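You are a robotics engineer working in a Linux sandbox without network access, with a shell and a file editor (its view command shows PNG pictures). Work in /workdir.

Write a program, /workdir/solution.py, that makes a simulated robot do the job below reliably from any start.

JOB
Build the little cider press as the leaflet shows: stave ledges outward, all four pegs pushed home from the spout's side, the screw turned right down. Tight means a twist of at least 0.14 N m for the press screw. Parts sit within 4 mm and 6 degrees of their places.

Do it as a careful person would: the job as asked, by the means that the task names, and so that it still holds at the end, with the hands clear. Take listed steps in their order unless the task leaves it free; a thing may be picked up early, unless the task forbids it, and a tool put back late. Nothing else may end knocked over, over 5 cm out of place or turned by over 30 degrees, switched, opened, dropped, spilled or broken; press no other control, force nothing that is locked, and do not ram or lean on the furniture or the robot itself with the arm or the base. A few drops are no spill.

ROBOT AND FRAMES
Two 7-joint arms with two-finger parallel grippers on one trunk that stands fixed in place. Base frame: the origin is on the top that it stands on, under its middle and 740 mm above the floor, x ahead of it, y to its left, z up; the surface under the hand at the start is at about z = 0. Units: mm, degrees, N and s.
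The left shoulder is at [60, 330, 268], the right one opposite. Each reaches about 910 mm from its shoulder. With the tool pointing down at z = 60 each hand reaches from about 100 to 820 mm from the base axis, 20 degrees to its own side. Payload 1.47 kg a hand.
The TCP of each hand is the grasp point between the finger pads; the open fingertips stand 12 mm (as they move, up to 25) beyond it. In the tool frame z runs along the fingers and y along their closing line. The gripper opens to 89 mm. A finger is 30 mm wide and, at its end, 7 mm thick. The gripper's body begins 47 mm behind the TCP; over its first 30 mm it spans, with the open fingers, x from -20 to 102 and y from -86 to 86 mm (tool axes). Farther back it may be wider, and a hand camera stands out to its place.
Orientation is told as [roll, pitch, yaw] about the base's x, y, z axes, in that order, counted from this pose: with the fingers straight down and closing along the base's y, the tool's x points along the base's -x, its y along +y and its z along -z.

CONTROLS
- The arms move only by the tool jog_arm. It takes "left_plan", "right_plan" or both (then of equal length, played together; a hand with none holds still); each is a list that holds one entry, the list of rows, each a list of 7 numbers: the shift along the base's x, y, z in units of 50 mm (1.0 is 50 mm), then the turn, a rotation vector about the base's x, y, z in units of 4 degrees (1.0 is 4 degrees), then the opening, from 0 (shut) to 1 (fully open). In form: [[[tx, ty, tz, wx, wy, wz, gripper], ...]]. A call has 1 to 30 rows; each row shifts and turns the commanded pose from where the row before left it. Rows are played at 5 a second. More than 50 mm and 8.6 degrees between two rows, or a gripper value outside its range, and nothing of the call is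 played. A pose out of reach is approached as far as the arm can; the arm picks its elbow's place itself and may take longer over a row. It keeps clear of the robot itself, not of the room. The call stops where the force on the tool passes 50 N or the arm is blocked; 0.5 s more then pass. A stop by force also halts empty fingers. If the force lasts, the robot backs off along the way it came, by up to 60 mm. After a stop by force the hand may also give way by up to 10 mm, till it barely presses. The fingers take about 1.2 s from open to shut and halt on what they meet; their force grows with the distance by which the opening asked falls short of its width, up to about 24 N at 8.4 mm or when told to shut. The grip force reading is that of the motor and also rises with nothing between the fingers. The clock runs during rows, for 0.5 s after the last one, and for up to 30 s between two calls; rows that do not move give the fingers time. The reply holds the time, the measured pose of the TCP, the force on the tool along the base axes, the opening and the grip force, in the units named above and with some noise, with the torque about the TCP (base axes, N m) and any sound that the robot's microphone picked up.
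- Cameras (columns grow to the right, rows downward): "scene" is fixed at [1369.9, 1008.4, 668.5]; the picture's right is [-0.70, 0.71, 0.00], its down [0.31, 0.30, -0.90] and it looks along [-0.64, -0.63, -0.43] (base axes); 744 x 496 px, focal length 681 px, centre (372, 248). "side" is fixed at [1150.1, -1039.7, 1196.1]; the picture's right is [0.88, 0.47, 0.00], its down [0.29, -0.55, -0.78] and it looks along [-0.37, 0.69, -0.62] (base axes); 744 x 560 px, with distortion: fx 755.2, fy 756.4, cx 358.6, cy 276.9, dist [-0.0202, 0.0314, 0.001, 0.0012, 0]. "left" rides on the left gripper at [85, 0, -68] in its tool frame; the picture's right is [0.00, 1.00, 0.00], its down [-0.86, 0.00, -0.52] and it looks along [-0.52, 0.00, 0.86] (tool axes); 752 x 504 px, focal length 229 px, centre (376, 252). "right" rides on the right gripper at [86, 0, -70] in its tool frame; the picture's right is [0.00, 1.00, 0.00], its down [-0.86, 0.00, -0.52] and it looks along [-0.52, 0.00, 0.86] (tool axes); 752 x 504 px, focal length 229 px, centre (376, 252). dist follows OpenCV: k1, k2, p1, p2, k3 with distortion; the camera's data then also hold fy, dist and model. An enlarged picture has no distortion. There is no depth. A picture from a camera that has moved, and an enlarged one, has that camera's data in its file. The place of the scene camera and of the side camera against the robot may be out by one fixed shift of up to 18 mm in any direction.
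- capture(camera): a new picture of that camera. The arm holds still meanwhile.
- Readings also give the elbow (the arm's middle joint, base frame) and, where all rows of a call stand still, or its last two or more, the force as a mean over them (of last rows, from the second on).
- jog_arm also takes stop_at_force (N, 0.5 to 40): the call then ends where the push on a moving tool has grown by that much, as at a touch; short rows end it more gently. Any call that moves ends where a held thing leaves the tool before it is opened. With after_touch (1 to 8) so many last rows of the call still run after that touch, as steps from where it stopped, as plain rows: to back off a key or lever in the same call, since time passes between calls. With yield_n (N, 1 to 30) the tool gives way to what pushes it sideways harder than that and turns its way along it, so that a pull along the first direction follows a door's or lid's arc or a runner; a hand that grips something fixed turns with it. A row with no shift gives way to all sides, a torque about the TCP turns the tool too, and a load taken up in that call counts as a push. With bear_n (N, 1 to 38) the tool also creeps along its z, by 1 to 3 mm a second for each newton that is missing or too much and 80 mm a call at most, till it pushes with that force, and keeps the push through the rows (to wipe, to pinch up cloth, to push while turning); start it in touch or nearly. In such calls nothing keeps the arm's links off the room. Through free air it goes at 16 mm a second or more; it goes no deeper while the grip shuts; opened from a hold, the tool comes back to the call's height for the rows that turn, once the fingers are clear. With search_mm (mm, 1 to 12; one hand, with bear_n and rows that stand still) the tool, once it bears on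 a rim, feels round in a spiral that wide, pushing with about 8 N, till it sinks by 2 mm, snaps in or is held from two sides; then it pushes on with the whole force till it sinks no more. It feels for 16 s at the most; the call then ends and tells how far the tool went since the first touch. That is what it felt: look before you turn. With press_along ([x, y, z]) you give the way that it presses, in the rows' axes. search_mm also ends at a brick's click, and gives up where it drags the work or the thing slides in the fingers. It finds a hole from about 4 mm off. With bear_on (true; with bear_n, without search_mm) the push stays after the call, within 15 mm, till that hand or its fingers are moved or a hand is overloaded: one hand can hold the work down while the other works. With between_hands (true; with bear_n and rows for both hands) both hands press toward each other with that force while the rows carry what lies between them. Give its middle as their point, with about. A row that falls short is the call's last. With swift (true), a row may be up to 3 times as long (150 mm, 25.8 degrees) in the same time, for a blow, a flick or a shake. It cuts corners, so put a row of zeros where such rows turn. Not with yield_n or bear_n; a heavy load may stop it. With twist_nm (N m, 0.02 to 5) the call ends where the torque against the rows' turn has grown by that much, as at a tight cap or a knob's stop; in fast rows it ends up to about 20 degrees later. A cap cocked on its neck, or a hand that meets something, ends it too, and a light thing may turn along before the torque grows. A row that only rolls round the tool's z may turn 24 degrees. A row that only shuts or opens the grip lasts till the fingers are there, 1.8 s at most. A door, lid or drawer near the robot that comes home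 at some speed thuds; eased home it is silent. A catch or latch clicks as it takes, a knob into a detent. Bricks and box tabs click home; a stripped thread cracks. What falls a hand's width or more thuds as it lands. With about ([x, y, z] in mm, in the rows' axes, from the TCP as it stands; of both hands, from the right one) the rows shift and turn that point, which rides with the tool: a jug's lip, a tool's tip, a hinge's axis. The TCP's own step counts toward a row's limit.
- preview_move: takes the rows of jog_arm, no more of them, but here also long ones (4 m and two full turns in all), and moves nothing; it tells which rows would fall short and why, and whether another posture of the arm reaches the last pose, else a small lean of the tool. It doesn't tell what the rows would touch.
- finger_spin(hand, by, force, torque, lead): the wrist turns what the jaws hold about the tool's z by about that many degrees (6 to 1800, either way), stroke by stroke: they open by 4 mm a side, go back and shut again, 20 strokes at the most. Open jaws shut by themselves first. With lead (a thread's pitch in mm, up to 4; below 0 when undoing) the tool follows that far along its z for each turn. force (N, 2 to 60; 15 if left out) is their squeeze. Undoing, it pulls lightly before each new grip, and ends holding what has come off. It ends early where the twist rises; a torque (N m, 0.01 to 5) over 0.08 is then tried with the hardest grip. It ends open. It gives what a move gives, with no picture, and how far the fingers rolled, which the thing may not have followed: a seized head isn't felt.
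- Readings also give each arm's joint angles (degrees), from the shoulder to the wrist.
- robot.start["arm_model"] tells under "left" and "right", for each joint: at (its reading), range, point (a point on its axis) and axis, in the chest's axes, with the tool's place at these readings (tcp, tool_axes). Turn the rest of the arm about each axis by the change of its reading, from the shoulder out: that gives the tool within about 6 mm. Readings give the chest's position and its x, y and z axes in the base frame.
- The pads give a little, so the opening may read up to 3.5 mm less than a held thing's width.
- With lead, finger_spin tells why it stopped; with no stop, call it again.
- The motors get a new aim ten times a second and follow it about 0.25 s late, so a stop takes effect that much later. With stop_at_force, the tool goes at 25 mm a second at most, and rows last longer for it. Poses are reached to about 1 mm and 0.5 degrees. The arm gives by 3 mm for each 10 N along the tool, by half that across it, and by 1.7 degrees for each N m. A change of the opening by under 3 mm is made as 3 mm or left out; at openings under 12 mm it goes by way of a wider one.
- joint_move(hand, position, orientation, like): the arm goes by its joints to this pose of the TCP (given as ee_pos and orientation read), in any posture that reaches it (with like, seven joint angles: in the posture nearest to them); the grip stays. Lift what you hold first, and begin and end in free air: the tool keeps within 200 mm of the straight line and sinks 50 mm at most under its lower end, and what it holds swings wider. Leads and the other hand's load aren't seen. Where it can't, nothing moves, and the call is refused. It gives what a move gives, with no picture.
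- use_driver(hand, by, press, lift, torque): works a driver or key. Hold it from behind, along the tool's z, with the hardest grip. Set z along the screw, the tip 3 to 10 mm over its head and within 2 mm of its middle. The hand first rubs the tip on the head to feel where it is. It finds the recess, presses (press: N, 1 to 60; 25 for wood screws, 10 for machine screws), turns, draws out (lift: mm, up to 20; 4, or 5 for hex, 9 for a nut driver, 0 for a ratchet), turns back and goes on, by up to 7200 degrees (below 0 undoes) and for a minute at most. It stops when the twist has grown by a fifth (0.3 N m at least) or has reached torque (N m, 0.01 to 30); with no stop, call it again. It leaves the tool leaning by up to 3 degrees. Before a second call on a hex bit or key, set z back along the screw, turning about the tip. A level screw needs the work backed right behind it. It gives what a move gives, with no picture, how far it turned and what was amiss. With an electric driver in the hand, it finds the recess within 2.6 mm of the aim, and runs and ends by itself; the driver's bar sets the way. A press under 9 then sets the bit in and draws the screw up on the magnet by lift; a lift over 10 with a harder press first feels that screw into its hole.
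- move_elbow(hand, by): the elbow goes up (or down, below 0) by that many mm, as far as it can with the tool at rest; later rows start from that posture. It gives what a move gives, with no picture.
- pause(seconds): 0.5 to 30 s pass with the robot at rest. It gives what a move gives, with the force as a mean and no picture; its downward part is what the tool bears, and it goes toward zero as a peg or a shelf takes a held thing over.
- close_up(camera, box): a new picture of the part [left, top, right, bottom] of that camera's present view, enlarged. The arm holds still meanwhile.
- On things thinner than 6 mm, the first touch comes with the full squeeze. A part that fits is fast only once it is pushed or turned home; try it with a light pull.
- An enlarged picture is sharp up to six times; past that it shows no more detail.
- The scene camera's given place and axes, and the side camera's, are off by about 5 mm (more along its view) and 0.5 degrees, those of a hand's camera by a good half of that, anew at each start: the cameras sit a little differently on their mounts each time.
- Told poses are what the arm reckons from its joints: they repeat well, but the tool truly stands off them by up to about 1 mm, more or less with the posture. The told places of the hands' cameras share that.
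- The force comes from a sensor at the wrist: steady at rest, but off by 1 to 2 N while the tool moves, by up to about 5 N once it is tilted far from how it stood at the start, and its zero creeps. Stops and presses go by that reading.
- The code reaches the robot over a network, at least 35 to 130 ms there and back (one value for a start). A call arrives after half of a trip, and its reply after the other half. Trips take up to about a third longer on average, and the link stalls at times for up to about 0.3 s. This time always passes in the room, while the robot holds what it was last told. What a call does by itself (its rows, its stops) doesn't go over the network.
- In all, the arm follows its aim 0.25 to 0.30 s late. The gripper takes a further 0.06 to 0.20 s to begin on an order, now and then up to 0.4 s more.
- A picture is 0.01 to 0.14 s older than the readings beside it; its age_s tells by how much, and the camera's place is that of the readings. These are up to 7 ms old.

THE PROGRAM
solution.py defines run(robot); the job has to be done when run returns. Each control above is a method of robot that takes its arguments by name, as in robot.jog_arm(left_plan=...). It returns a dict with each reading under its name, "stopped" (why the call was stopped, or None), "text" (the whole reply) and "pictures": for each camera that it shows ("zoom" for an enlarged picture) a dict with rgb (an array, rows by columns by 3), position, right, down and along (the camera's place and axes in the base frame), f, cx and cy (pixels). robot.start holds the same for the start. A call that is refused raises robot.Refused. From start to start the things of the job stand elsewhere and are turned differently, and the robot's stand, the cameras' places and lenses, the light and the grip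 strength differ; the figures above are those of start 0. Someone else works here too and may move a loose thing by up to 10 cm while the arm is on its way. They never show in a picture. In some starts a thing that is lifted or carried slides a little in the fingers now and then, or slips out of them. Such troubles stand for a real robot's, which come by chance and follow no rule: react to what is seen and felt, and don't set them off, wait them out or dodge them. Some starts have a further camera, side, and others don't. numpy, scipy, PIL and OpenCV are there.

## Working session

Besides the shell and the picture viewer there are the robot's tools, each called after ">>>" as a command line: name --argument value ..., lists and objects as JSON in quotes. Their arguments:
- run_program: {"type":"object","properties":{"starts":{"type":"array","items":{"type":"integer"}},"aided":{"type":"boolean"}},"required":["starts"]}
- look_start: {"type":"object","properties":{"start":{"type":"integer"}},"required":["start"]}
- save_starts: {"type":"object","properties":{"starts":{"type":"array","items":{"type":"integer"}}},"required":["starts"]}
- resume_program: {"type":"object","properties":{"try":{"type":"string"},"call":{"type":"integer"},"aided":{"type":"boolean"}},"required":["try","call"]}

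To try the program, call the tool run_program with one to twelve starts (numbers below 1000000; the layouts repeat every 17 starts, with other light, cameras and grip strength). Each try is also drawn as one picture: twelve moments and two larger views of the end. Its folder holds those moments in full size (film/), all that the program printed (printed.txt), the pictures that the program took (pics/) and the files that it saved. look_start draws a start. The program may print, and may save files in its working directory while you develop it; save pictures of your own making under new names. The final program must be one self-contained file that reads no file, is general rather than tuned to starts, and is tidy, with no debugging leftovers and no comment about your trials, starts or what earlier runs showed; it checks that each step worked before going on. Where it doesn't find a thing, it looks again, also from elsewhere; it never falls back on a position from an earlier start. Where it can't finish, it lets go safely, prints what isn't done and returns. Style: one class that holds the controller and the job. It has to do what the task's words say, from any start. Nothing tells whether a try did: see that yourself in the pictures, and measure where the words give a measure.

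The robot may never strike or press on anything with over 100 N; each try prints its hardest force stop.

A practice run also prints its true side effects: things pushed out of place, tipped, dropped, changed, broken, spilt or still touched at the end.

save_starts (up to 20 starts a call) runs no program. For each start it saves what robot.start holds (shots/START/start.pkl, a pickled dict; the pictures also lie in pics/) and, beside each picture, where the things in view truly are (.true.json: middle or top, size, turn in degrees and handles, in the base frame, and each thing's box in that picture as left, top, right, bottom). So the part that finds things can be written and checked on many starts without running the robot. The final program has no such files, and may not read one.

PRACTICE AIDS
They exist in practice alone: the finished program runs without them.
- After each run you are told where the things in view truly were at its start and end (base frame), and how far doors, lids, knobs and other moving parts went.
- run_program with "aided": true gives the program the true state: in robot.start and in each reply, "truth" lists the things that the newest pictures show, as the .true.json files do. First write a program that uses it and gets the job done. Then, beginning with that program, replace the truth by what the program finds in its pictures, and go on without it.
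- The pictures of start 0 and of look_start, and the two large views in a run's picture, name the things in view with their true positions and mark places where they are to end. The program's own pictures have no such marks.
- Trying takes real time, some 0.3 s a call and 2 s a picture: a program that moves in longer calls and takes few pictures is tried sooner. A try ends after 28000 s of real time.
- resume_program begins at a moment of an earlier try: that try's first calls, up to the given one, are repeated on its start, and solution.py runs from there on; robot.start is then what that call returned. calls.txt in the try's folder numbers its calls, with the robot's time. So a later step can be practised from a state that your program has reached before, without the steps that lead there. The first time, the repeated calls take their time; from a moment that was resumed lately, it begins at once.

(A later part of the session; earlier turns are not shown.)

```bash
cd /workdir && sed -n 1,480p src/e_job.py
```

```text
# ----------------------------------------------------------------------------- the job

def square(part):
    """Spins a peg or a tipped plate, which looks the same either way, so that its x points down."""
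    if part.name in ("peg", "plate") and part.pose[2, 2] < 0.99:
        part.pose = part.pose @ turn(heading(-part.pose[2, :2]) * Z)


def upright_on_table(pose):
    return shift(pose[:3, 3] * [1, 1, 0]) @ turn(heading(pose[:3, 0]) * Z)


def make_seat(name, pose, entry, clear, host="bed", way=-Z, short=0, beyond=4, leeway=6, feel=(0 * X,)):
    """Where a part belongs, in the frame of its host, and how it gets there.

    The part travels along way. It is clear of everything at the distance clear and enters at
    the distance entry; it is let go short of its place by short, or by up to leeway more. feel
    lists sideways offsets, in the part's axes, to try where it does not enter.
    """
    return SimpleNamespace(name=name, pose=pose, entry=entry, clear=clear, host=host, way=way, short=short,
                           beyond=beyond, leeway=leeway, feel=feel)


def peg_seats(host, height):
    return [make_seat("peg", shift([x, -24, height]) @ turn(-90 * X) @ turn(90 * Z), 54, 70, host, Y, 18, 0, 12,
                      [0 * X, *(1.5 * level(a) for a in (0, 180, 90, 270))]) for x in (-118, 118)]


def round_about(radii):
    return [0 * X, *(r * level(a) for r in radii for a in (0, 180, 90, 270, 45, 225, 135, 315))]


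STEPS = {
    "staves": [make_seat("stave", turn(36 * k * Z) @ shift([52, 0, 54]), 14, 106,
                         feel=[y * Y for y in (0, 0.6, -0.6, 1.2, -1.2, 1.8, -1.8)]) for k in range(10)],
    "hoop": [make_seat("hoop", shift(134 * Z), 16, 140, feel=round_about([2]))],
    "pressing plate": [make_seat("plate", shift(68 * Z), 82, 105, feel=round_about([2]))],
    "uprights": [make_seat("upright", shift([x, 0, 22]), 28, 70, feel=round_about([1.1, 2.4]))
                 for x in (-118, 118)],
    "lower pegs": peg_seats("bed", 35),
    "crossbeam": [make_seat("beam", shift(196 * Z), 28, 50, feel=round_about([2]))],
    "upper pegs": peg_seats("beam", 15),
    "screw": [make_seat("screw", shift(80 * Z), 64, 85, "beam", short=15.5, feel=round_about([2]))],
}
COUNTS = {"plate": 1, "beam": 1, "upright": 2, "stave": 10, "hoop": 1, "screw": 1, "peg": 4}
FINISHED = ("hoop", "peg", "screw")
WEIGHTS = {"plate": 1.8, "beam": 4, "upright": 1.8, "stave": 0.4, "hoop": 2, "screw": 2.6, "peg": 0.3}
PARKS = {"left": pointing_down([330, 520, 380], 200), "right": pointing_down([360, -430, 360], 150)}
LOOKOUTS = [("left", [480, 220, 450]), ("left", [560, 480, 450]), ("left", [320, 500, 450]),
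            ("right", [460, -130, 450]), ("right", [660, -130, 430]), ("right", [290, -50, 550])]
SEARCH_SPOTS = [(520, 220), (620, 480), (380, 500), (520, -130), (700, 130), (330, 230), (700, -120), (450, -330),
                (540, 720), (280, 740), (330, -60)]
# The lookouts do not cover the space beyond this wall of points, so the arms keep out of it.
FENCE = np.mgrid[60:820:12, 805:806, 12:250:12].reshape(3, -1).T
HOST_SLACK = np.array([2, 2, 0.7, 0.03, 0.03, 1.5])
SCENE_SLACK = np.array([2, 2, 0.3, 0.01, 0.01, 0.01])
SPARE_GAP = 8
DROOP = 0.55  # degrees for each mm that a held part's middle is off the pads
TIGHT_TWIST = 0.28
PATIENCE = 14


class PressBuilder:
    """Drives the two arms and builds the press."""

    def __init__(self, robot):
        self.robot, self.reading = robot, robot.start
        self.arms = {hand: make_arm(robot.start, hand) for hand in PARKS}
        for arm, other in itertools.permutations(self.arms.values()):
            arm.body = body_around(arm, other, PARKS[other.hand])
        self.scene = make_view(robot.start["pictures"]["scene"], "scene")
        self.parts, self.doubts, self.unsearched = [], [], []
        self.surveyed, self.setbacks, self.most_home = False, 0, 0
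        self.clutter, self.felt, self.table = np.zeros((3, 0, 3))
        self.rng = np.random.default_rng(0)

    # ---------------------------------------------------------------------- moving

    def tool(self, arm):
        return pose_of(self.reading, arm.hand)

    def held(self, arm):
        return [part for part in self.parts if part.hand == arm.hand]

    def play(self, arm, rows, end, **options):
        """Plays rows that lead to the pose end; tells whether the tool got there unhindered."""
        for first in range(0, len(rows), 30):
            self.reading = self.robot.jog_arm(**{arm.hand + "_plan": [rows[first:first + 30]]}, **options)
            if self.reading["stopped"]:
                break
        return self.arrived(arm, end)

    def arrived(self, arm, end):
        tool = self.tool(arm)
        there = (not self.reading["stopped"] and np.linalg.norm(tool[:3, 3] - end[:3, 3]) < 5
                 and np.linalg.norm(turn_between(tool, end)) < 3)
        arm.aim, arm.parked = end if there else tool, False
        if arm.gap == 0 and self.held(arm) and self.reading[arm.hand + "_finger_gap"] < 3:
            raise RuntimeError(f"the {self.held(arm)[0].name} slipped out of the {arm.hand} hand")
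        return there

    def jog(self, arm, *legs, **options):
        """Goes straight through legs, each (pose, mm a row), and settles there."""
        rows, at = [], arm.aim
        for pose, step in legs:
            rows, at = rows + rows_through(at, [pose], arm.gap, step), pose
        return self.play(arm, rows + rows_through(at, [at, at], arm.gap, 1), at, **options)

    def move(self, arm, pose, step=45, **options):
        if not self.jog(arm, (pose, step), **options):
            raise RuntimeError(f"the {arm.hand} arm was held up on its way")

    def set_gap(self, arm, gap):
        arm.gap = min(gap, FULL_GAP)
        self.play(arm, rows_through(arm.aim, [arm.aim] * 3, arm.gap, 1), arm.aim)

    def obstacles(self, *skipped):
        """The known parts and the fence as points, and those with all else that was seen as a tree."""
        points = np.concatenate([FENCE] + [
            carry(part.pose, part.shape.cloud[::2]) for part in self.parts
            if not part.hand and not any(part is other for other in skipped)])
        return points, cKDTree(np.r_[points, self.clutter], balanced_tree=False)

    def room(self, arm, tool, tree):
        """The distance to everything else from the gripper and what it holds, even if that should droop."""
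        gap = self.reading[arm.hand + "_finger_gap"]
        room = min(gripper_clearance(tool, gap, tree.data, 2), lowest_point(tool, gap))
        for part in self.held(arm):
            lever = np.cross(tool[2, :3], middle(part) - PADS)[1]
            points = np.concatenate([carry(tool @ turn(droop * Y, PADS) @ part.pose, part.shape.cloud[::12])
                                     for droop in (0, DROOP * lever)])
            room = min(room, points[:, 2].min(), tree.query(points, distance_upper_bound=40)[0].min(),
                       arm.body.query(points)[0].min() - BODY_RADIUS)
        return room

    def within_reach(self, arm, pose, height):
        """The pose lifted to at least that height, and drawn in if the arm needs it."""
        inwards = -level(heading(pose[:3, 3] - arm.points[0]))
        for back in range(0, 121, 20):
            lifted = shift(max(height - pose[2, 3], 0) * Z + back * inwards) @ pose
            if postures(arm, [lifted]):
                return lifted
        return pose

    def routes(self, arm, poses):
        """Yields ever higher ways to the first pose, in a posture that also reaches the others.

        A way is (the least room on it, the pose to rise to, the pose to sink from, the joint angles between).
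        """
        tree, now = self.obstacles()[1], np.array(self.reading[arm.hand + "_joint angles"])
        for height in (0, *range(120, 481, 30)):
            up, over = (self.within_reach(arm, pose, height) for pose in (arm.aim, poses[0]))
            first, last = solve_joints(arm, up, now), postures(arm, [over, *poses])
            if last is None:
                continue
            angles = np.linspace(now if first is None else first, last[0], 25)
            room = min(min(self.room(arm, joints_at(arm, a)[0], tree), link_clearance(arm, a, tree) + 10)
                       for a in angles)
            for end, top in ((arm.aim, up), (poses[0], over)):
                rooms = [self.room(arm, between(end, top, share), tree) for share in np.linspace(0, 1, 8)]
                if min(rooms) < min(rooms[0] - 2, 8):
                    room = min(room, *rooms)
            yield room, up, over, angles

    def swing(self, arm, poses, insist=False):
        """Goes over the obstacles to the first of the poses; tells whether there was a way.

        With insist, a way that is refused as a joint move is followed row by row.
        """
        routes = []
        for route in self.routes(arm, poses):
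            routes.append(route)
            if route[0] > 18:
                break
        room, up, over, angles = max(routes, key=lambda route: route[0], default=(0, None, None, None))
        if room < 4:
            return False
        if np.linalg.norm(up - arm.aim) > 1:
            self.move(arm, up)
        try:
            self.reading = self.robot.joint_move(
                hand=arm.hand, position=over[:3, 3].tolist(), like=angles[-1].tolist(),
                orientation=Rotation.from_matrix((over @ DOWN)[:3, :3]).as_euler("xyz", degrees=True).tolist())
        except self.robot.Refused:
            if not insist:
                return False
            self.jog(arm, *((joints_at(arm, a)[0], 30) for a in angles[2:-2:2]), (over, 30))
        return self.arrived(arm, over) and self.jog(arm, (poses[0], 20))

    def travel(self, arm, *poses):
        """Parks the other arm and goes to the first of the poses, if need be by way of a high pose."""
        for other in self.arms.values():
            if other is not arm and not other.parked and poses[0] is not PARKS[arm.hand]:
                self.travel(other, PARKS[other.hand])
                other.parked = True
        if self.swing(arm, poses):
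            return
        outwards = heading(poses[0][:3, 3] + arm.aim[:3, 3] - 2 * arm.points[0])
        high = pointing_down(arm.points[0] + 400 * level(outwards) + 210 * Z, outwards + 180)
        if not (self.swing(arm, [high], insist=True) and self.swing(arm, poses)):
            arm.shunned.append(poses[-1])
            raise RuntimeError(f"there is no free way for the {arm.hand} arm")

    # --------------------------------------------------------------------- looking

    def zoom(self, camera, frame, mount):
        """An enlarged picture of that part of a camera's view."""
        reply = self.robot.close_up(camera=camera, box=[int(v) for v in frame])
        return make_view(reply["pictures"]["zoom"], camera, mount=mount)

    def picture(self, arm, frame):
        view = self.zoom(arm.hand, frame, arm.mount)
        view.tools = {arm.hand: view.told @ inverse(arm.camera)}
        return view

    def look(self, arm, points, border=10):
        """The hand camera's picture of the points."""
        camera = SimpleNamespace(pose=self.tool(arm) @ arm.camera @ arm.mount, lens=arm.lens)
        return self.picture(arm, framing(camera, arm.size, points, border))

    def look_from_afar(self, points, border):
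        """The scene camera's picture of the points."""
        frame = framing(self.scene, np.array(self.scene.image.shape[1::-1]), points, border)
        view = self.zoom("scene", frame, inverse(self.scene.told) @ self.scene.pose)
        view.tools = {hand: self.tool(arm) for hand, arm in self.arms.items()}
        return view

    def views_from_afar(self, points, guides, others):
        """The scene camera's picture of the points, lined up on the guides; none if they do not show."""
        if not guides:
            return []
        view = self.look_from_afar(np.r_[points, [middle(guide) for guide in guides]], 30)
        fit([view], [(guides, np.zeros(6))], (3, 2, 1.5, 1, 0.7, 0.5), others, [([view], SCENE_SLACK)])
        return [view] if min(support(guide, [view], others) for guide in guides) > 0.3 else []

    def blockers(self, arm):
        """All that can hide something from the arm's camera: the parts and its own gripper."""
        gripper = gripper_part(arm.hand, self.reading[arm.hand + "_finger_gap"])
        return [gripper] + [part for part in self.parts if part.hand in (None, arm.hand)]

    def scan(self, arm, position):
        """Five pictures from above, taken in a cross, and the points that they show."""
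        centre = pointing_down([0, 0, 0], 180, 12)
        centre = shift(position - carry(centre, arm.camera[:3, 3])) @ centre
        poses = [shift(30 * way) @ centre for way in (0 * X, X, Y, -X, -Y)]
        self.travel(arm, *poses)
        views = []
        for pose in poses:
            if views:
                self.move(arm, pose)
            views.append(self.picture(arm, (176, 16, 576, 284)))
        return make_scan(views)

    def take_in(self, scans):
        """Notes the bare table and the things other than parts that the scans show."""
        for scan in scans:
            self.clutter, self.table = (points[~in_frame(scan.view, *project(scan.view, points), 60)]
                                        for points in (self.clutter, self.table))
        self.clutter = np.r_[self.clutter, self.felt]
        for scan in scans:
            other = scan.sure & unexplained(scan, [part for part in self.parts if not part.hand], 6)
            points = scan.points[other & scan.edge & (scan.points[..., 2] > 6) & (scan.points[..., 2] < 272)]
            crowded = cKDTree(points).query_ball_point(points, 6, return_length=True) > 6
            self.clutter = np.r_[self.clutter, points[crowded]]
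            self.table = np.r_[self.table, scan.points[other & (abs(scan.points[..., 2]) < 3)][::5]]

    def calibrate(self, arm, scanned, bed):
        """Looks at the bed and the fingers with the hand turned, and finds how the camera sits on its mount."""
        towards_arm = level(heading(arm.points[0] - bed.pose[:3, 3]))
        distance = np.linalg.norm((arm.points[0] - bed.pose[:3, 3])[:2])
        spot, near, own = bed.pose[:3, 3] + max(distance - 570, 0) * towards_arm + 270 * Z, [], []
        self.set_gap(arm, 20)
        for yaw in heading(towards_arm) + np.array([-110, -55, 0, 55, 110]):
            self.travel(arm, pointing_down(spot, yaw))
            fingers = fingers_part(arm.hand, self.reading[arm.hand + "_finger_gap"])
            near.append(self.look(arm, carry(bed.pose, bed.shape.points), 20))
            own.append(self.look(arm, carry(self.tool(arm), fingers.shape.points), 15))
        mount_on_fingers(arm, fingers, own)
        if scanned:
            bed.pose = upright_on_table(scanned[0].told @ arm.mount @ inverse(scanned[0].pose) @ bed.pose)
        if mount_on_bed(arm, bed, scanned + near) < 0.6:
            arm.mount = np.eye(4)
            raise RuntimeError(f"the {arm.hand} camera could not be calibrated")
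        centre_on_fingers(arm, fingers, own)
        remount(scanned, arm.mount)

    def calibrate_scene(self, bed):
        """Finds where the scene camera truly stands, from its picture of the bed."""
        view, trials = self.look_from_afar(carry(bed.pose, bed.shape.points), 40), []
        for across, down in itertools.product(range(-35, 36, 7), repeat=2):
            view.pose = view.told @ shift([across, down, 0])
            fit([view], [([bed], np.zeros(6))], (4, 3, 2, 1.5, 1, 0.7, 0.5, 0.4),
                cameras=[([view], [10, 10, 12, 0.4, 0.4, 0.5])])
            trials.append((evidence(bed, [view]), view.pose))
        self.scene.pose = max(trials, key=lambda trial: trial[0])[1]

    def survey(self):
        """Finds the bed, calibrates both hand cameras on it and finds the loose parts."""
        for arm in self.arms.values():
            self.move(arm, shift(max(350 - arm.aim[2, 3], 0) * Z) @ arm.aim)
        for hand, position in LOOKOUTS:
            arm = self.arms[hand]
            first = self.scan(arm, position)
            lift = shift(level_scan(first) * Z)
            for view in first.views:
                view.pose = lift @ view.pose
            self.parts = find([first], "bed", 1, [], self.rng)
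            if self.parts:
                break
        else:
            raise RuntimeError("the press bed was not found")
        bed = self.parts[0]
        bed.pose = upright_on_table(bed.pose)
        self.take_in([first])
        arm.mount = inverse(first.view.told) @ first.view.pose
        self.calibrate(arm, first.views, bed)
        scans, calibrated = [make_scan(first.views)], [hand]
        for hand, spot in LOOKOUTS:
            if hand not in calibrated:
                self.calibrate(self.arms[hand], [], bed)
                calibrated.append(hand)
            if spot is not position:
                scans.append(self.scan(self.arms[hand], spot))
        self.calibrate_scene(bed)
        for name, count in COUNTS.items():
            self.parts += find(scans, name, count, self.parts, self.rng)
        self.take_in(scans)
        self.surveyed = True
        for name in self.missing_parts():
            self.search(name)

    # -------------------------------------------------------------------- planning

    def host_of(self, seat):
        return next((part for part in self.parts if part.name == seat.host), None)

    def seated(self, seat, back=0.0, twin=np.eye(4)):
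        """The pose of a part that is that far short of its seat."""
        frame = self.host_of(seat).pose if seat.host else np.eye(4)
        return frame @ shift(-back * seat.way) @ seat.pose @ twin

    def shortfall(self, part, seat):
        """How far short of the seat the part is; infinite where it is not in line with it."""
        home = self.seated(seat)
        way, offset = home[:3, 3] - self.seated(seat, 1)[:3, 3], carry(home, part.shape.middle) - middle(part)
        if part.name in ("peg", "plate", "screw"):
            askew = angle_between(part.pose[:3, 2], home[:3, 2])
        else:
            askew = min(np.linalg.norm(turn_between(part.pose, home @ twin)) for twin in KINDS[part.name].twins)
        return offset @ way if askew < 5.5 and np.linalg.norm(np.cross(offset, way)) < 3.5 else np.inf

    def enrol(self, part, seat):
        """Notes whether the part is in the seat; some are home only once they have been finished."""
        short = self.shortfall(part, seat)
        inside = -3.5 < short < (seat.entry - 20 if seat.short else 3.5)
        part.seat, part.home = seat if inside else None, inside and (part.home or part.name not in FINISHED)
        if inside:
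            spin = heading((inverse(self.seated(seat)) @ part.pose)[:3, 0]) if part.name == "screw" else 0
            part.pose = self.seated(seat, short if seat.short else 0, turn(spin * Z))
        return inside

    def effort(self, arm, poses, gaps, points, tree):
        """What it costs to bring the gripper to the poses in turn; infinite where it cannot."""
        cost, failures = 0.0, sum(any(close(pose, bad, 50, 20) for pose in poses) for bad in arm.shunned)
        for tool, gap in zip(poses, gaps):
            room = min(gripper_clearance(tool, gap, points), lowest_point(tool, gap))
            if room < 0.3 or gripper_clearance(tool, gap, self.clutter, 25) < -1:
                return np.inf
            cost = max(cost, 0.3 * (4 - room), 0.8 * (3 - gripper_clearance(tool, gap, self.clutter, 3)))
        angles = postures(arm, poses)
        if angles is None or failures > 1 or min(link_clearance(arm, a, tree) for a in angles) < 5:
            return np.inf
        margin, folding = np.min([angles - arm.limits[0], arm.limits[1] - angles]), np.max(angles, axis=0)[3]
        tight = max(10 - min(shoulder_clearance(arm, a, tree) for a in angles), 0)
        roofed = any(gripper_clearance(shift(z * Z) @ poses[0], gaps[0], points, 2) < 4 for z in (40, 80, 120, 160))
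        return (cost + 0.1 * max(20 - margin, 0) + 3 * (margin < 3) + 0.3 * max(folding - 135, 0)
                + 6 * failures + 8 * roofed + tight)

    def pick_effort(self, arm, part, grip, points, tree):
        tool = part.pose @ grip.pose
        if lowest_point(tool, grip.width) < cloud(part)[:, 2].min() + 1:
            return np.inf
        poses = [tool @ shift(-back * Z) for back in (80, 50, 20, 0)] + [shift(45 * Z) @ tool]
        return self.effort(arm, poses, [grip.width + SPARE_GAP] * 4 + [grip.width], points, tree)

    def place_effort(self, arm, seat, twin, grip, points, tree):
        tools = [self.seated(seat, back, twin) @ grip.pose for back in (seat.clear, seat.entry, seat.short)]
        cost = self.effort(arm, tools + [tools[-1], tools[-1] @ shift(-50 * Z)],
                           [grip.width] * 3 + [grip.width + 8] * 2, points, tree)
        if np.isfinite(cost):
            eye, entry = carry(tools[1], arm.camera[:3, 3]), self.seated(seat, seat.entry - 3)[:3, 3]
            cost += 0.3 * (tree.query(np.linspace(entry, eye, 12)[2:])[0].min() < 4)
        return cost

    def plans(self, part, seats):
        """Yields ways to bring the part to one of the seats, best first; early seats are preferred."""
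        points, tree = self.obstacles(part)
        order, queue = itertools.count(), []

        def offer(cost, **choice):
            if np.isfinite(cost):
                heapq.heappush(queue, (cost, next(order), choice))

        for arm in self.arms.values():
            if part.hand == arm.hand:
                width = self.reading[arm.hand + "_finger_gap"]
                offer(0, arm=arm, grip=SimpleNamespace(pose=inverse(part.pose), width=width))
            elif not part.hand:
                for grip in GRIPS[part.name]:
                    offer(grip_cost(grip, part.misses) + 3 * arm.parked, arm=arm, grip=grip)
        while queue:
            cost, _, choice = heapq.heappop(queue)
            if "checked" in choice:
                yield SimpleNamespace(cost=cost, **choice)
            elif "seat" in choice:
                offer(cost + self.place_effort(points=points, tree=tree, **choice), checked=True, **choice)
            else:
                cost += 0 if part.hand else self.pick_effort(part=part, points=points, tree=tree, **choice)
                for rank, seat in enumerate(seats):
                    for twin in KINDS[part.name].twins if seat.host else [np.eye(4)]:
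                        offer(cost + 0.5 * rank ** 0.7, seat=seat, twin=twin, **choice)

    def spare_seats(self, part):
        """Places on the bare table where the part can be put down, the handiest first."""
        taken = cKDTree(self.obstacles(part)[1].data[:, :2])
        bare = cKDTree(self.table[:, :2])
        here = self.arms[part.hand].aim[:3, 3] if part.hand else middle(part)
        spots = np.mgrid[220:700:30, -500:800:30].reshape(2, -1).T
        for arm in self.arms.values():
            spots = spots[np.linalg.norm(spots - arm.points[0, :2], axis=1) > 200 + part.shape.radius]
        margins = np.array([level(a)[:2] * 35 for a in range(0, 360, 45)])
        seats = []
        for rest in KINDS[part.name].aside:
            found = []
            for yaw in range(0, 360, 45):
                pose = turn(yaw * Z) @ rest @ shift(-part.shape.middle)
                corners = carry(pose, part.shape.cloud)
                outline = corners[::len(corners) // 40, :2]
                room = taken.query(spots[:, None] + outline, distance_upper_bound=70)[0].min(1).clip(0, 70)
                rim = (outline[::4, None] + margins).reshape(-1, 2)
                on_table = (bare.query(spots[:, None] + rim, distance_upper_bound=25)[0] < 25).all(1)
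                cost = np.linalg.norm(spots - here[:2], axis=1) / 4 - 2 * room
                usable = np.nonzero(on_table & (room > 20))[0]
                for arm in self.arms.values():
                    near = usable[np.linalg.norm(spots[usable] - arm.points[0, :2], axis=1) < 640]
                    for k in near[np.argsort(cost[near])][:9:4]:
                        found.append((cost[k], shift([*spots[k], -corners[:, 2].min()]) @ pose))
            seats += [make_seat(part.name, pose, 0, 40, None, short=1.5, beyond=5.5)
                      for _, pose in sorted(found, key=lambda f: f[0])]
        return seats

    def plan_aside(self, part, seats):
        """A way to put the part down, if possible such that it can go on to one of the seats."""
        others, fallback, tried = [other for other in self.parts if other is not part], None, []
        for choice in self.plans(part, self.spare_seats(part)):
            if any(choice.seat is seat for seat in tried):
                continue
            tried.append(choice.seat)
            fallback = fallback or choice
            everything, self.parts = self.parts, others
            onward = next(self.plans(make_part(part.name, choice.seat.pose), seats), None)
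            self.parts = everything
            if onward or not seats:
                return choice
            if len(tried) == 25:
                break
        return fallback

    # -------------------------------------------------------------------- handling

    def lose(self, part):
        """Forgets a part that is not where it was, and notes where to begin looking for it."""
        place = self.arms[part.hand].aim[:3, 3] if part.hand else middle(part)
        spots = sorted((np.array([*spot, 0.0]) for spot in SEARCH_SPOTS), key=lambda s: np.linalg.norm(s - place))
        self.unsearched = [place, *(self.unsearched or spots)]
        self.parts = [other for other in self.parts if other is not part]

    def note_miss(self, part, grip):
```

```bash
cd /workdir && sed -n 481,939p src/e_job.py
```

```text
        """Remembers a grip that failed; after several, the part is sought anew."""
        part.misses.append(grip.pose)
        if len(part.misses) > 3:
            self.lose(part)

    def note_touch(self, arm):
        """Remembers as an obstacle what the open fingertips came down on."""
        ends = np.mgrid[-15:16:1.5, arm.gap / 2:arm.gap / 2 + 7:1.4, :1].reshape(3, -1).T + fingertip(arm.gap) * Z
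        points = carry(self.tool(arm), np.r_[ends, ends * [1, -1, 1]])
        points[:, 2] = points[:, 2].min() + 1
        self.clutter, self.felt = np.r_[self.clutter, points], np.r_[self.felt, points]

    def inspect(self, arm, part, grip):
        """Measures a loose part from two places, and ends facing it with the fingers open."""
        tree, views = self.obstacles()[1], []
        front = part.pose @ grip.pose @ shift(-50 * Z)
        for offset in ([-60, 45, -25], [-60, -45, -25], [-75, 0, -25], [0, 60, 0], [0, -60, 0], [0, 0, -30]):
            aside = front @ shift(offset)
            room = min(self.room(arm, aside, tree), self.room(arm, between(aside, front, 0.5), tree) + 8)
            if room > 15 and postures(arm, [aside, aside, front, part.pose @ grip.pose]):
                break
        arm.gap = min(grip.width + SPARE_GAP, FULL_GAP)
        self.travel(arm, aside, front, part.pose @ grip.pose)
        views.append(self.look(arm, cloud(part)))
        self.move(arm, front, 20)
        views.append(self.look(arm, cloud(part)))
        if measure(part, views, self.blockers(arm), self.rng) < 0.53:
            self.doubts.append(middle(part))
            self.lose(part)
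            raise RuntimeError(f"the {part.name} is not where it was")

    def take(self, part, planner):
        """Looks at the part, plans again where that shows it otherwise, and lifts it."""
        for _ in range(3):
            square(part)
            choice, expected = planner(), part.pose
            if not choice:
                self.doubts.append(middle(part))
                self.felt = self.felt[:0]
                self.lose(part)
                raise RuntimeError(f"the {part.name} cannot be gripped")
            self.inspect(choice.arm, part, choice.grip)
            square(part)
            if close(expected @ choice.grip.pose, part.pose @ choice.grip.pose, 6, 8):
                break
        else:
            raise RuntimeError(f"the {part.name} could not be measured")
        arm, tool = choice.arm, part.pose @ choice.grip.pose
        self.move(arm, tool @ shift(-45 * Z))
        self.jog(arm, (tool, 5), stop_at_force=5)
        error = carry(inverse(self.tool(arm)), tool[:3, 3])
        landed = not self.reading["stopped"] or error[2] < choice.grip.spare + 0.5
        if landed:
            self.set_gap(arm, 0)
        else:
            self.note_touch(arm)
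        if not -4 < self.reading[arm.hand + "_finger_gap"] - choice.grip.width < 1.5 or not landed:
            self.withdraw(arm, choice.grip.width + SPARE_GAP)
            self.note_miss(part, choice.grip)
            raise RuntimeError(f"the fingers did not close on the {part.name}")
        part.source = make_seat(part.name, part.pose, 0, 45, None)
        part.pose = part.gripped = shift(error * [1, 0, 1]) @ inverse(choice.grip.pose)
        part.hand, self.felt = arm.hand, self.felt[:0]
        if not self.lift(arm, part):
            self.jog(arm, (tool, 3), stop_at_force=4)
            self.let_go(arm, part)
            self.note_miss(part, choice.grip)
            raise RuntimeError(f"the {part.name} is caught")
        return choice

    def lift(self, arm, part):
        """Lifts the gripped part in stages; tells whether it weighs no more than it should."""
        start, idle, weight = arm.aim, self.reading[arm.hand + "_ft_force"][2], WEIGHTS[part.name]
        return all(self.jog(arm, (shift(height * Z) @ start, step), stop_at_force=weight + 6)
                   and idle - self.reading[arm.hand + "_ft_force"][2] < weight + 2.5
                   for height, step in ((8, 2), (45, 5)))

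    def withdraw(self, arm, gap):
        self.set_gap(arm, gap)
        self.jog(arm, (arm.aim @ shift(-10 * Z), 5), (arm.aim @ shift(-50 * Z), 20))

    def let_go(self, arm, part):
        part.pose, part.hand = self.tool(arm) @ part.pose, None
        self.withdraw(arm, self.reading[arm.hand + "_finger_gap"] + 9)

    def measure_guides(self, arm, guides, views):
        """Measures the parts that the held part goes into; the rest of the press follows them."""
        if not guides:
            return
        trials = [changed(guide) for guide in guides]
        others = [other for other in self.blockers(arm) if not any(other is guide for guide in guides)]
        fit(views, [(trials, HOST_SLACK)], (3, 2, 1.5, 1, 0.7, 0.5, 0.4, 0.3), others)
        if min(support(trial, views, others + trials) for trial in trials) < 0.4:
            self.survey_again(self.parts[0].pose[:3, 3])
            raise RuntimeError(f"the {guides[0].name} is not where it was")
        self.move_press(trials[0].pose @ inverse(guides[0].pose))

    def measure_held(self, arm, part, guides):
        """Looks at the held part, with the hand camera and from afar, and measures how it sits in the fingers."""
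        others = [other for other in self.blockers(arm) if other is not part]
        points = carry(self.tool(arm) @ part.pose, part.shape.cloud)
        views = [self.look(arm, points, 25), *self.views_from_afar(points, guides, [part, *others])]
        measure_slide(part, views, others, [part.source.pose @ inverse(part.gripped), self.tool(arm)])

    def press(self):
        """The bed and the parts that are built onto it."""
        return [part for part in self.parts if part.seat or part.name == "bed"]

    def move_press(self, motion):
        for part in self.press():
            part.pose = motion @ part.pose

    def guides_of(self, seat):
        """The parts that lead a part into that seat."""
        return [part for part in self.parts if part.name == ("upright" if seat.name == "beam" else seat.host)]

    def peek(self, arm, guides, tool, last):
        """A shift from the pose, often none, that lets the hand camera see enough of the guides."""
        tree, others, choices = self.obstacles()[1], self.blockers(arm), []
        across = self.parts[0].pose[:3, 1]
        across = heading(across * np.sign(across @ (arm.points[0] - tool[:3, 3])))
        ways = [110 * level(across + a) + z * Z for z in (10, 70) for a in (0, 180, 45, -45, 135, -135, 90, -90)]
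        needed = min(self.room(arm, tool, tree) - 2, 10)
        for way in [0 * Z, *ways]:
            pose = shift(way) @ tool
            angles = postures(arm, [pose, tool, last])
            if (angles and link_clearance(arm, angles[0], tree) > 30 * way.any()
                    and min(self.room(arm, shift(k / 5 * way) @ tool, tree) for k in range(6)) > needed):
                view = SimpleNamespace(pose=pose @ arm.camera, lens=arm.lens, image=np.zeros(arm.size[::-1]),
                                       tools={arm.hand: pose})
                choices.append((min([200] + [len(edges_in(view, guide, others)[0]) for guide in guides]), way))
                if choices[-1][0] == 200:
                    break
        return shift(max(choices, key=lambda choice: choice[0], default=(0, 0 * Z))[1])

    def insert(self, arm, part, seat, twin):
        """Brings the held part into its seat, looking at both before each try."""
        guides, place = self.guides_of(seat), lambda back: self.seated(seat, back, twin)
        holding = lambda back: place(back) @ inverse(part.pose)
        way, peek = place(0)[:3, 3] - place(1)[:3, 3], self.peek(arm, guides, holding(seat.clear), holding(seat.short))
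        lead = carry(place(0), part.shape.cloud) @ way
        tip = part.shape.cloud[lead > lead.max() - 2].mean(0)
        self.travel(arm, peek @ holding(seat.clear), holding(seat.clear), holding(seat.short))
        for offset in seat.feel:
            views = [self.look(arm, carry(guide.pose, guide.shape.points)) for guide in guides]
            self.measure_guides(arm, guides, views)
            self.measure_held(arm, part, guides)
            if not close(arm.aim, holding(seat.clear), 3, 3):
                self.move(arm, holding(seat.clear), 10)
            near = self.jog(arm, (holding(seat.entry + 6), 5), stop_at_force=4)
            if near:
                views.append(self.look(arm, carry(self.tool(arm) @ part.pose, part.shape.cloud), 25))
                self.measure_guides(arm, guides, views)
                if self.enter(arm, part, seat, twin @ shift(offset), tip):
                    return
            if not self.jog(arm, (shift(-10 * way) @ arm.aim, 3), (shift(-8 * way) @ holding(seat.clear), 8),
                            stop_at_force=9):
                return
            if not near and offset is not seat.feel[0]:
                break
            self.move(arm, peek @ holding(seat.clear), 20)
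        arm.shunned.append(holding(seat.short))
        self.survey_again(place(0)[:3, 3])
        raise RuntimeError(f"the {part.name} did not go into its place")

    def enter(self, arm, part, seat, twin, tip):
        """Lines the held part up just before its seat and pushes it in gently; tells whether it went in."""
        place = lambda back: self.seated(seat, back, twin)
        way, poised = place(0)[:3, 3] - place(1)[:3, 3], place(seat.entry + 3.5)
        steered = lambda: shift(carry(poised, tip) - carry(self.tool(arm) @ part.pose, tip)) @ arm.aim
        self.jog(arm, (steered(), 2), stop_at_force=4)
        aim = between(arm.aim, steered(), 0.7)
        legs = [(seat.entry + 2, 2), (seat.entry - 4, 1), (seat.short + 3, 4), (seat.short - seat.beyond, 1)]
        self.jog(arm, *((shift((seat.entry + 3.5 - back) * way) @ aim, step)
                        for back, step in legs[2 * (seat.entry == 0):]), stop_at_force=4)
        return (carry(place(seat.short), tip) - carry(self.tool(arm) @ part.pose, tip)) @ way < seat.leeway

    def push_home(self, peg):
        """Pushes a peg fully in with the edge of the shut fingers."""
        points, tree = self.obstacles(peg)
        home, choices = self.seated(peg.seat), []
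        way, end = home[:3, 2], carry(home, -20 * Z)
        for arm, tilt, roll in itertools.product(self.arms.values(), (25, 35, 45, 15), (0, 90, -90, 180)):
            tool = pointing_down(0 * Z, heading(way), -tilt) @ turn(roll * Z)
            edge = np.round(unit(way @ tool[:3, :2])) * [15, 7.2]
            tool = shift(end - carry(tool, [*edge, fingertip(0) - 1.5])) @ tool
            poses = [shift(z * Z - back * way) @ tool for back, z in ((42, 40), (42, 0), (0, 0))]
            cost = self.effort(arm, poses, [45, 0, 0], points, tree) + 0.05 * tilt + 3 * arm.parked + (roll != 0)
            choices.append((cost, arm, poses))
        cost, arm, (above, before, last) = min(choices, key=lambda choice: choice[0])
        if not np.isfinite(cost):
            raise RuntimeError("the peg's head cannot be reached")
        self.travel(arm, above, before, last)
        self.set_gap(arm, 0)
        self.move(arm, before, 5, stop_at_force=4)
        self.jog(arm, (shift(-5 * way) @ last, 3), (shift(4 * way) @ last, 1), stop_at_force=4)
        peg.pose = shift(max((last[:3, 3] - self.tool(arm)[:3, 3]) @ way - 2, 0) * -way) @ home
        self.jog(arm, (shift(-10 * way) @ arm.aim, 10), (above, 30))
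        self.set_gap(arm, 45)
        return arm

    def grip_screw(self, arm, screw):
        """Takes the flats of the hub from above, with the wrist wound back; returns the idle torque."""
        hub = lambda spin, lift=0: screw.pose @ pointing_down((fingertip(24) - 20 + lift) * Z, spin)
        spin = max((-15, 165), key=lambda spin: roll_left(arm, hub(spin)))
        arm.gap = 40
        self.travel(arm, hub(spin, 40), hub(spin))
        if not self.sits(arm, screw, screw.seat):
            raise RuntimeError("the screw is not in the nut")
        self.move(arm, hub(spin, 35))
        self.move(arm, hub(spin), 5, stop_at_force=5)
        idle = self.reading[arm.hand + "_ft_torque"][2]
        self.set_gap(arm, 0)
        if not 19 < self.reading[arm.hand + "_finger_gap"] < 25.5:
            self.withdraw(arm, 40)
            raise RuntimeError("the fingers did not close on the screw")
        return idle

    def turn_down(self, screw):
        """Turns the screw down by half turns until it bears, then by small steps until it is tight."""
        arm = min(self.arms.values(), key=lambda arm: np.linalg.norm(arm.points[0] - middle(screw)) + 100 * arm.parked)
        bears = False
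        for _ in range(24):
            idle, start, twist = self.grip_screw(arm, screw), self.tool(arm), 0
            for _ in range(20 * bears):
                self.jog(arm, (arm.aim @ turn(2 * Z), 1))
                twist = self.reading[arm.hand + "_ft_torque"][2] - idle
                if twist > TIGHT_TWIST:
                    break
            if not bears:
                row = rows_through(start, [start @ turn(min(roll_left(arm, start), 180) / 30 * Z)], 0, 1)
                self.play(arm, 30 * row, start, bear_n=3, twist_nm=0.12)
            bears = bool(self.reading["stopped"]) or twist > 0.12
            screw.pose = self.tool(arm) @ inverse(start) @ screw.pose
            self.withdraw(arm, 40)
            if twist > TIGHT_TWIST:
                return arm
        raise RuntimeError("the screw does not get tight")

    def sits(self, arm, part, seat):
        """Looks at a part that was let go, and tells whether it is in that seat."""
        others = self.blockers(arm)
        views = [self.look(arm, cloud(part), 20)]
        if part.name != "screw":
            views += self.views_from_afar(cloud(part), self.guides_of(seat), others)
        slack = np.array([1, 1, 3, 1.5, 1.5, 0 if part.name in ("peg", "plate") else 2])
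        poses = [part.pose @ turn(lag * Z) for lag in ((0, -8, 8, 16) if part.name == "screw" else (0,))]
        poses += [shift(carry(self.seated(seat, back), part.shape.middle) - middle(part)) @ part.pose
                  for back in np.linspace(seat.short, seat.entry, 10 if seat.host else 1)]
        best_of(part, poses, slack, views, others, (2.5, 2, 1.5, 1, 0.7, 0.5, 0.4))
        if support(part, views[:1], others) < 0.3:
            self.lose(part)
            return False
        return not seat.host or self.enrol(part, seat)

    def put(self, choice, part):
        """Brings the held part to the chosen seat, lets go and checks that it sits there."""
        self.insert(choice.arm, part, choice.seat, choice.twin)
        self.let_go(choice.arm, part)
        if not self.sits(choice.arm, part, choice.seat):
            raise RuntimeError(f"the {part.name} does not sit in its place")

    def finish(self, part):
        """Drives a peg or the screw home and checks that it is; with the hoop, checks the whole basket."""
        if part.name == "hoop":
            self.survey_again(self.parts[0].pose[:3, 3])
            part.home = bool(part.seat) and not self.free_seats("stave")
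            part.seat = part.seat if part.home else None
        else:
            arm = self.push_home(part) if part.name == "peg" else self.turn_down(part)
            part.home = self.sits(arm, part, part.seat) and self.shortfall(part, part.seat) < 3
        if not part.home:
            raise RuntimeError(f"the {part.name} is not home")

    def set_aside(self, part, seats):
        """Puts the part on the bare table; one that finds no room there goes back to where it came from."""
        self.setbacks += 1
        planner = lambda: self.plan_aside(part, seats)
        choice = planner() if part.hand else self.take(part, planner)
        part.misses = [] if choice else [*part.misses, inverse(part.gripped)]
        self.put(choice or SimpleNamespace(arm=self.arms[part.hand], seat=part.source, twin=np.eye(4)), part)

    # -------------------------------------------------------------------- building

    def empty(self, seats):
        return [seat for seat in seats if not any(part.seat is seat for part in self.parts)]

    def next_seats(self):
        """The empty seats of the first unfinished step."""
        return next(filter(None, map(self.empty, STEPS.values())), [])

    def free_seats(self, name):
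        """The empty seats of the first unfinished step for that kind of part."""
        for seats in STEPS.values():
            free = self.empty(seats)
            if free and seats[0].name == name:
                return free if self.host_of(free[0]).seat or free[0].host == "bed" else []
        return []

    def add_part(self, seats):
        """Adds one part to the press, or does what has to come before that."""
        name, bed = seats[0].name, self.parts[0]
        loose = [part for part in self.parts if part is not bed and not part.seat]
        start = self.arms["left"].points[0] if name == "stave" else bed.pose[:3, 3]
        doubted = lambda part: sum(np.linalg.norm(middle(part) - place) < 25 for place in self.doubts)
        part = max((part for part in loose if part.name == name), key=lambda part: (
            covers(part, bed), -len(part.misses) - doubted(part), part.source is not None,
            np.linalg.norm(middle(part) - start)))
        for below in (bed, part):
            for other in loose:
                if other is not part and covers(other, below):
                    return self.set_aside(other, self.free_seats(other.name))
        first = heading(self.arms["right"].points[0] - bed.pose[:3, 3]) - 90
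        seats = sorted(seats, key=lambda seat: (heading(self.seated(seat)[:3, 3] - bed.pose[:3, 3]) - first) % 360)
        square(part)
        planner = lambda: next(self.plans(part, seats), None)
        if (choice := planner()) and grip_cost(choice.grip, part.misses) < LAST_RESORT:
            self.put(self.take(part, planner), part)
        else:
            self.set_aside(part, seats)

    def missing_parts(self):
        return {name: lack for name, count in COUNTS.items()
                if (lack := count - sum(part.name == name for part in self.parts))}

    def survey_again(self, spot):
        """Scans the table around a spot, brings the known parts up to date and finds lost ones."""
        arm = min(self.arms.values(), key=lambda arm: np.linalg.norm(spot - arm.points[0]) + 120 * arm.parked
                  - 1000 * bool(self.held(arm)))
        way = (spot - arm.points[0]) * [1, 1, 0]
        position = arm.points[0] * [1, 1, 0] + unit(way) * np.clip(np.linalg.norm(way) - 70, 330, 580)
        scan = self.scan(arm, position + max(400, self.obstacles()[0][:, 2].max() + 190) * Z)
        scan.new = np.isinf(cKDTree(self.clutter).query(scan.points, distance_upper_bound=8)[0])
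        scan.ceiling = max(cloud(part)[:, 2].max() + 10 for part in self.press())
        self.check_press(scan, self.blockers(arm))
        hooped = any(part.name == "hoop" and part.home for part in self.parts)
        for part in [part for part in self.parts[1:] if not part.hand and not (hooped and part.name == "stave")]:
            self.check_in(scan, part, self.blockers(arm))
        for name in self.missing_parts():
            self.find_seated(scan, name, self.blockers(arm))
        for name, count in self.missing_parts().items():
            known = [part for part in self.parts if not part.hand]
            self.parts += find([scan], name, count, known, self.rng, self.doubts)
        self.take_in([scan])

    def check_press(self, scan, others):
        """Measures anew where the press stands, if the scan takes it in."""
        bed = self.parts[0]
        if unhidden(scan.view, cloud(bed), []).mean() < 0.9:
            return
        fit(scan.views, [(self.press(), 2 * HOST_SLACK)], (4, 3, 2, 1.5, 1, 0.7, 0.5), others)
        found = find([scan], "bed", 1, [], self.rng) if support(bed, scan.views, others) < 0.4 else []
        self.move_press(upright_on_table((found or [bed])[0].pose) @ inverse(bed.pose))

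    def check_in(self, scan, part, others):
        """Measures a known part anew if the scan should show it, and forgets it if it is gone."""
        others, trial = [other for other in others if other is not part], changed(part)
        in_basket = part.seat and part.name == "stave"
        facing = visible_edges(part.shape, carry(inverse(part.pose), scan.view.pose[:3, 3]))
        if len(edges_in(scan.view, part, others)[0]) < (0.35 if in_basket else 0.6) * len(facing):
            return
        seen = part.seat and best_of(trial, [part.pose], slack_of(part, 0.2), scan.views, others, (1.5, 1, 0.7))
        if in_basket:
            if seen + 0.2 * likeness(scan, tone_mask(scan, "light"), part.shape, trial.pose[None], 400)[0] < 0.53:
                self.lose(part)
        elif not part.seat or seen < 0.35:
            if best_of(part, [part.pose], slack_of(part, 0.7), scan.views, others, (3, 2, 1.5, 1, 0.7, 0.5)) < 0.3:
                self.lose(part)
            elif part.seat:
                self.enrol(part, part.seat)

    def find_seated(self, scan, name, others):
        """Takes note of lost parts that the scan shows in, or just before, seats thought to be empty."""
        for seat in self.free_seats(name):
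            part = make_part(name, self.seated(seat))
            poses = [self.seated(seat, back, turn(spin * Z)) for back in {0, seat.short, seat.entry}
                     for spin in (range(0, 180, 12) if name == "screw" else [0])]
            seen = best_of(part, poses, slack_of(part, 0.5), scan.views, others, (3, 2, 1.5, 1, 0.7, 0.5))
            solid = likeness(scan, scan.sure | True, part.shape, part.pose[None], 400)[0] > 0.7
            if seen > 0.5 and solid and name in self.missing_parts():
                self.enrol(part, seat)
                self.parts.append(part)

    def search(self, name):
        """Looks for a lost part, first where it was last known and then all over the table."""
        self.unsearched = self.unsearched or [np.array([*spot, 0.0]) for spot in SEARCH_SPOTS]
        while name in self.missing_parts():
            if not self.unsearched:
                self.setbacks += PATIENCE // 3
                raise RuntimeError(f"a {name} was not found")
            self.survey_again(self.unsearched.pop(0))

    def attempt(self, action, *arguments):
        """Does the action; after a setback, reports it and sorts out what the hands still hold."""
        try:
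            action(*arguments)
        except (RuntimeError, self.robot.Refused) as problem:
            print(f"Setback: {problem}.")
            self.setbacks += 1
            for arm in self.arms.values():
                arm.shunned = arm.shunned if self.setbacks % 6 else []
                if self.held(arm) and self.reading[arm.hand + "_finger_gap"] < 3:
                    self.lose(self.held(arm)[0])
                    self.set_gap(arm, 30)

    def undone(self):
        """The steps of the leaflet that are not finished."""
        return [step for step, seats in STEPS.items()
                if not all(any(part.seat is seat and part.home for part in self.parts) for seat in seats)]

    def work(self):
        """Does the next thing that is to be done."""
        held = next((part for part in self.parts if part.hand), None)
        entered = next((part for part in self.parts if part.seat and not part.home), None)
        seats = self.next_seats()
        lost = [name for name in self.missing_parts() if self.unsearched or any(seat.name == name for seat in seats)]
        if held:
            choice = next(self.plans(held, [seat for seat in seats if seat.name == held.name]), None)
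            if choice:
                self.put(choice, held)
            else:
                self.set_aside(held, self.free_seats(held.name))
        elif entered:
            self.finish(entered)
        elif lost:
            self.search(lost[0])
        else:
            self.add_part(seats)

    def lower_held(self, arm, part):
        """Lowers the held part until it touches something, and lets go."""
        self.jog(arm, (shift(-arm.aim[2, 3] * Z) @ arm.aim, 10), stop_at_force=4)
        self.let_go(arm, part)

    def clear_hands(self):
        """Puts down what is still held and takes both arms away from the press."""
        for arm in self.arms.values():
            for part in self.held(arm):
                self.attempt(self.set_aside, part, [])
            for part in self.held(arm):
                self.attempt(self.lower_held, arm, part)
        for arm in self.arms.values():
            if not arm.parked:
                self.attempt(self.travel, arm, PARKS[arm.hand])

    def build(self):
        """Works until the press is built, or until setbacks follow each other without progress."""
        while self.undone() and self.setbacks < PATIENCE:
            self.attempt(self.work if self.surveyed else self.survey)
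            home = sum(part.home for part in self.parts)
            if home > self.most_home:
                self.most_home, self.setbacks = home, 0
                self.unsearched = self.unsearched if self.missing_parts() else []
        self.clear_hands()
        print(f"Not done: {', '.join(self.undone())}." if self.undone() else "The press is built.")


def run(robot):
    PressBuilder(robot).build()
```

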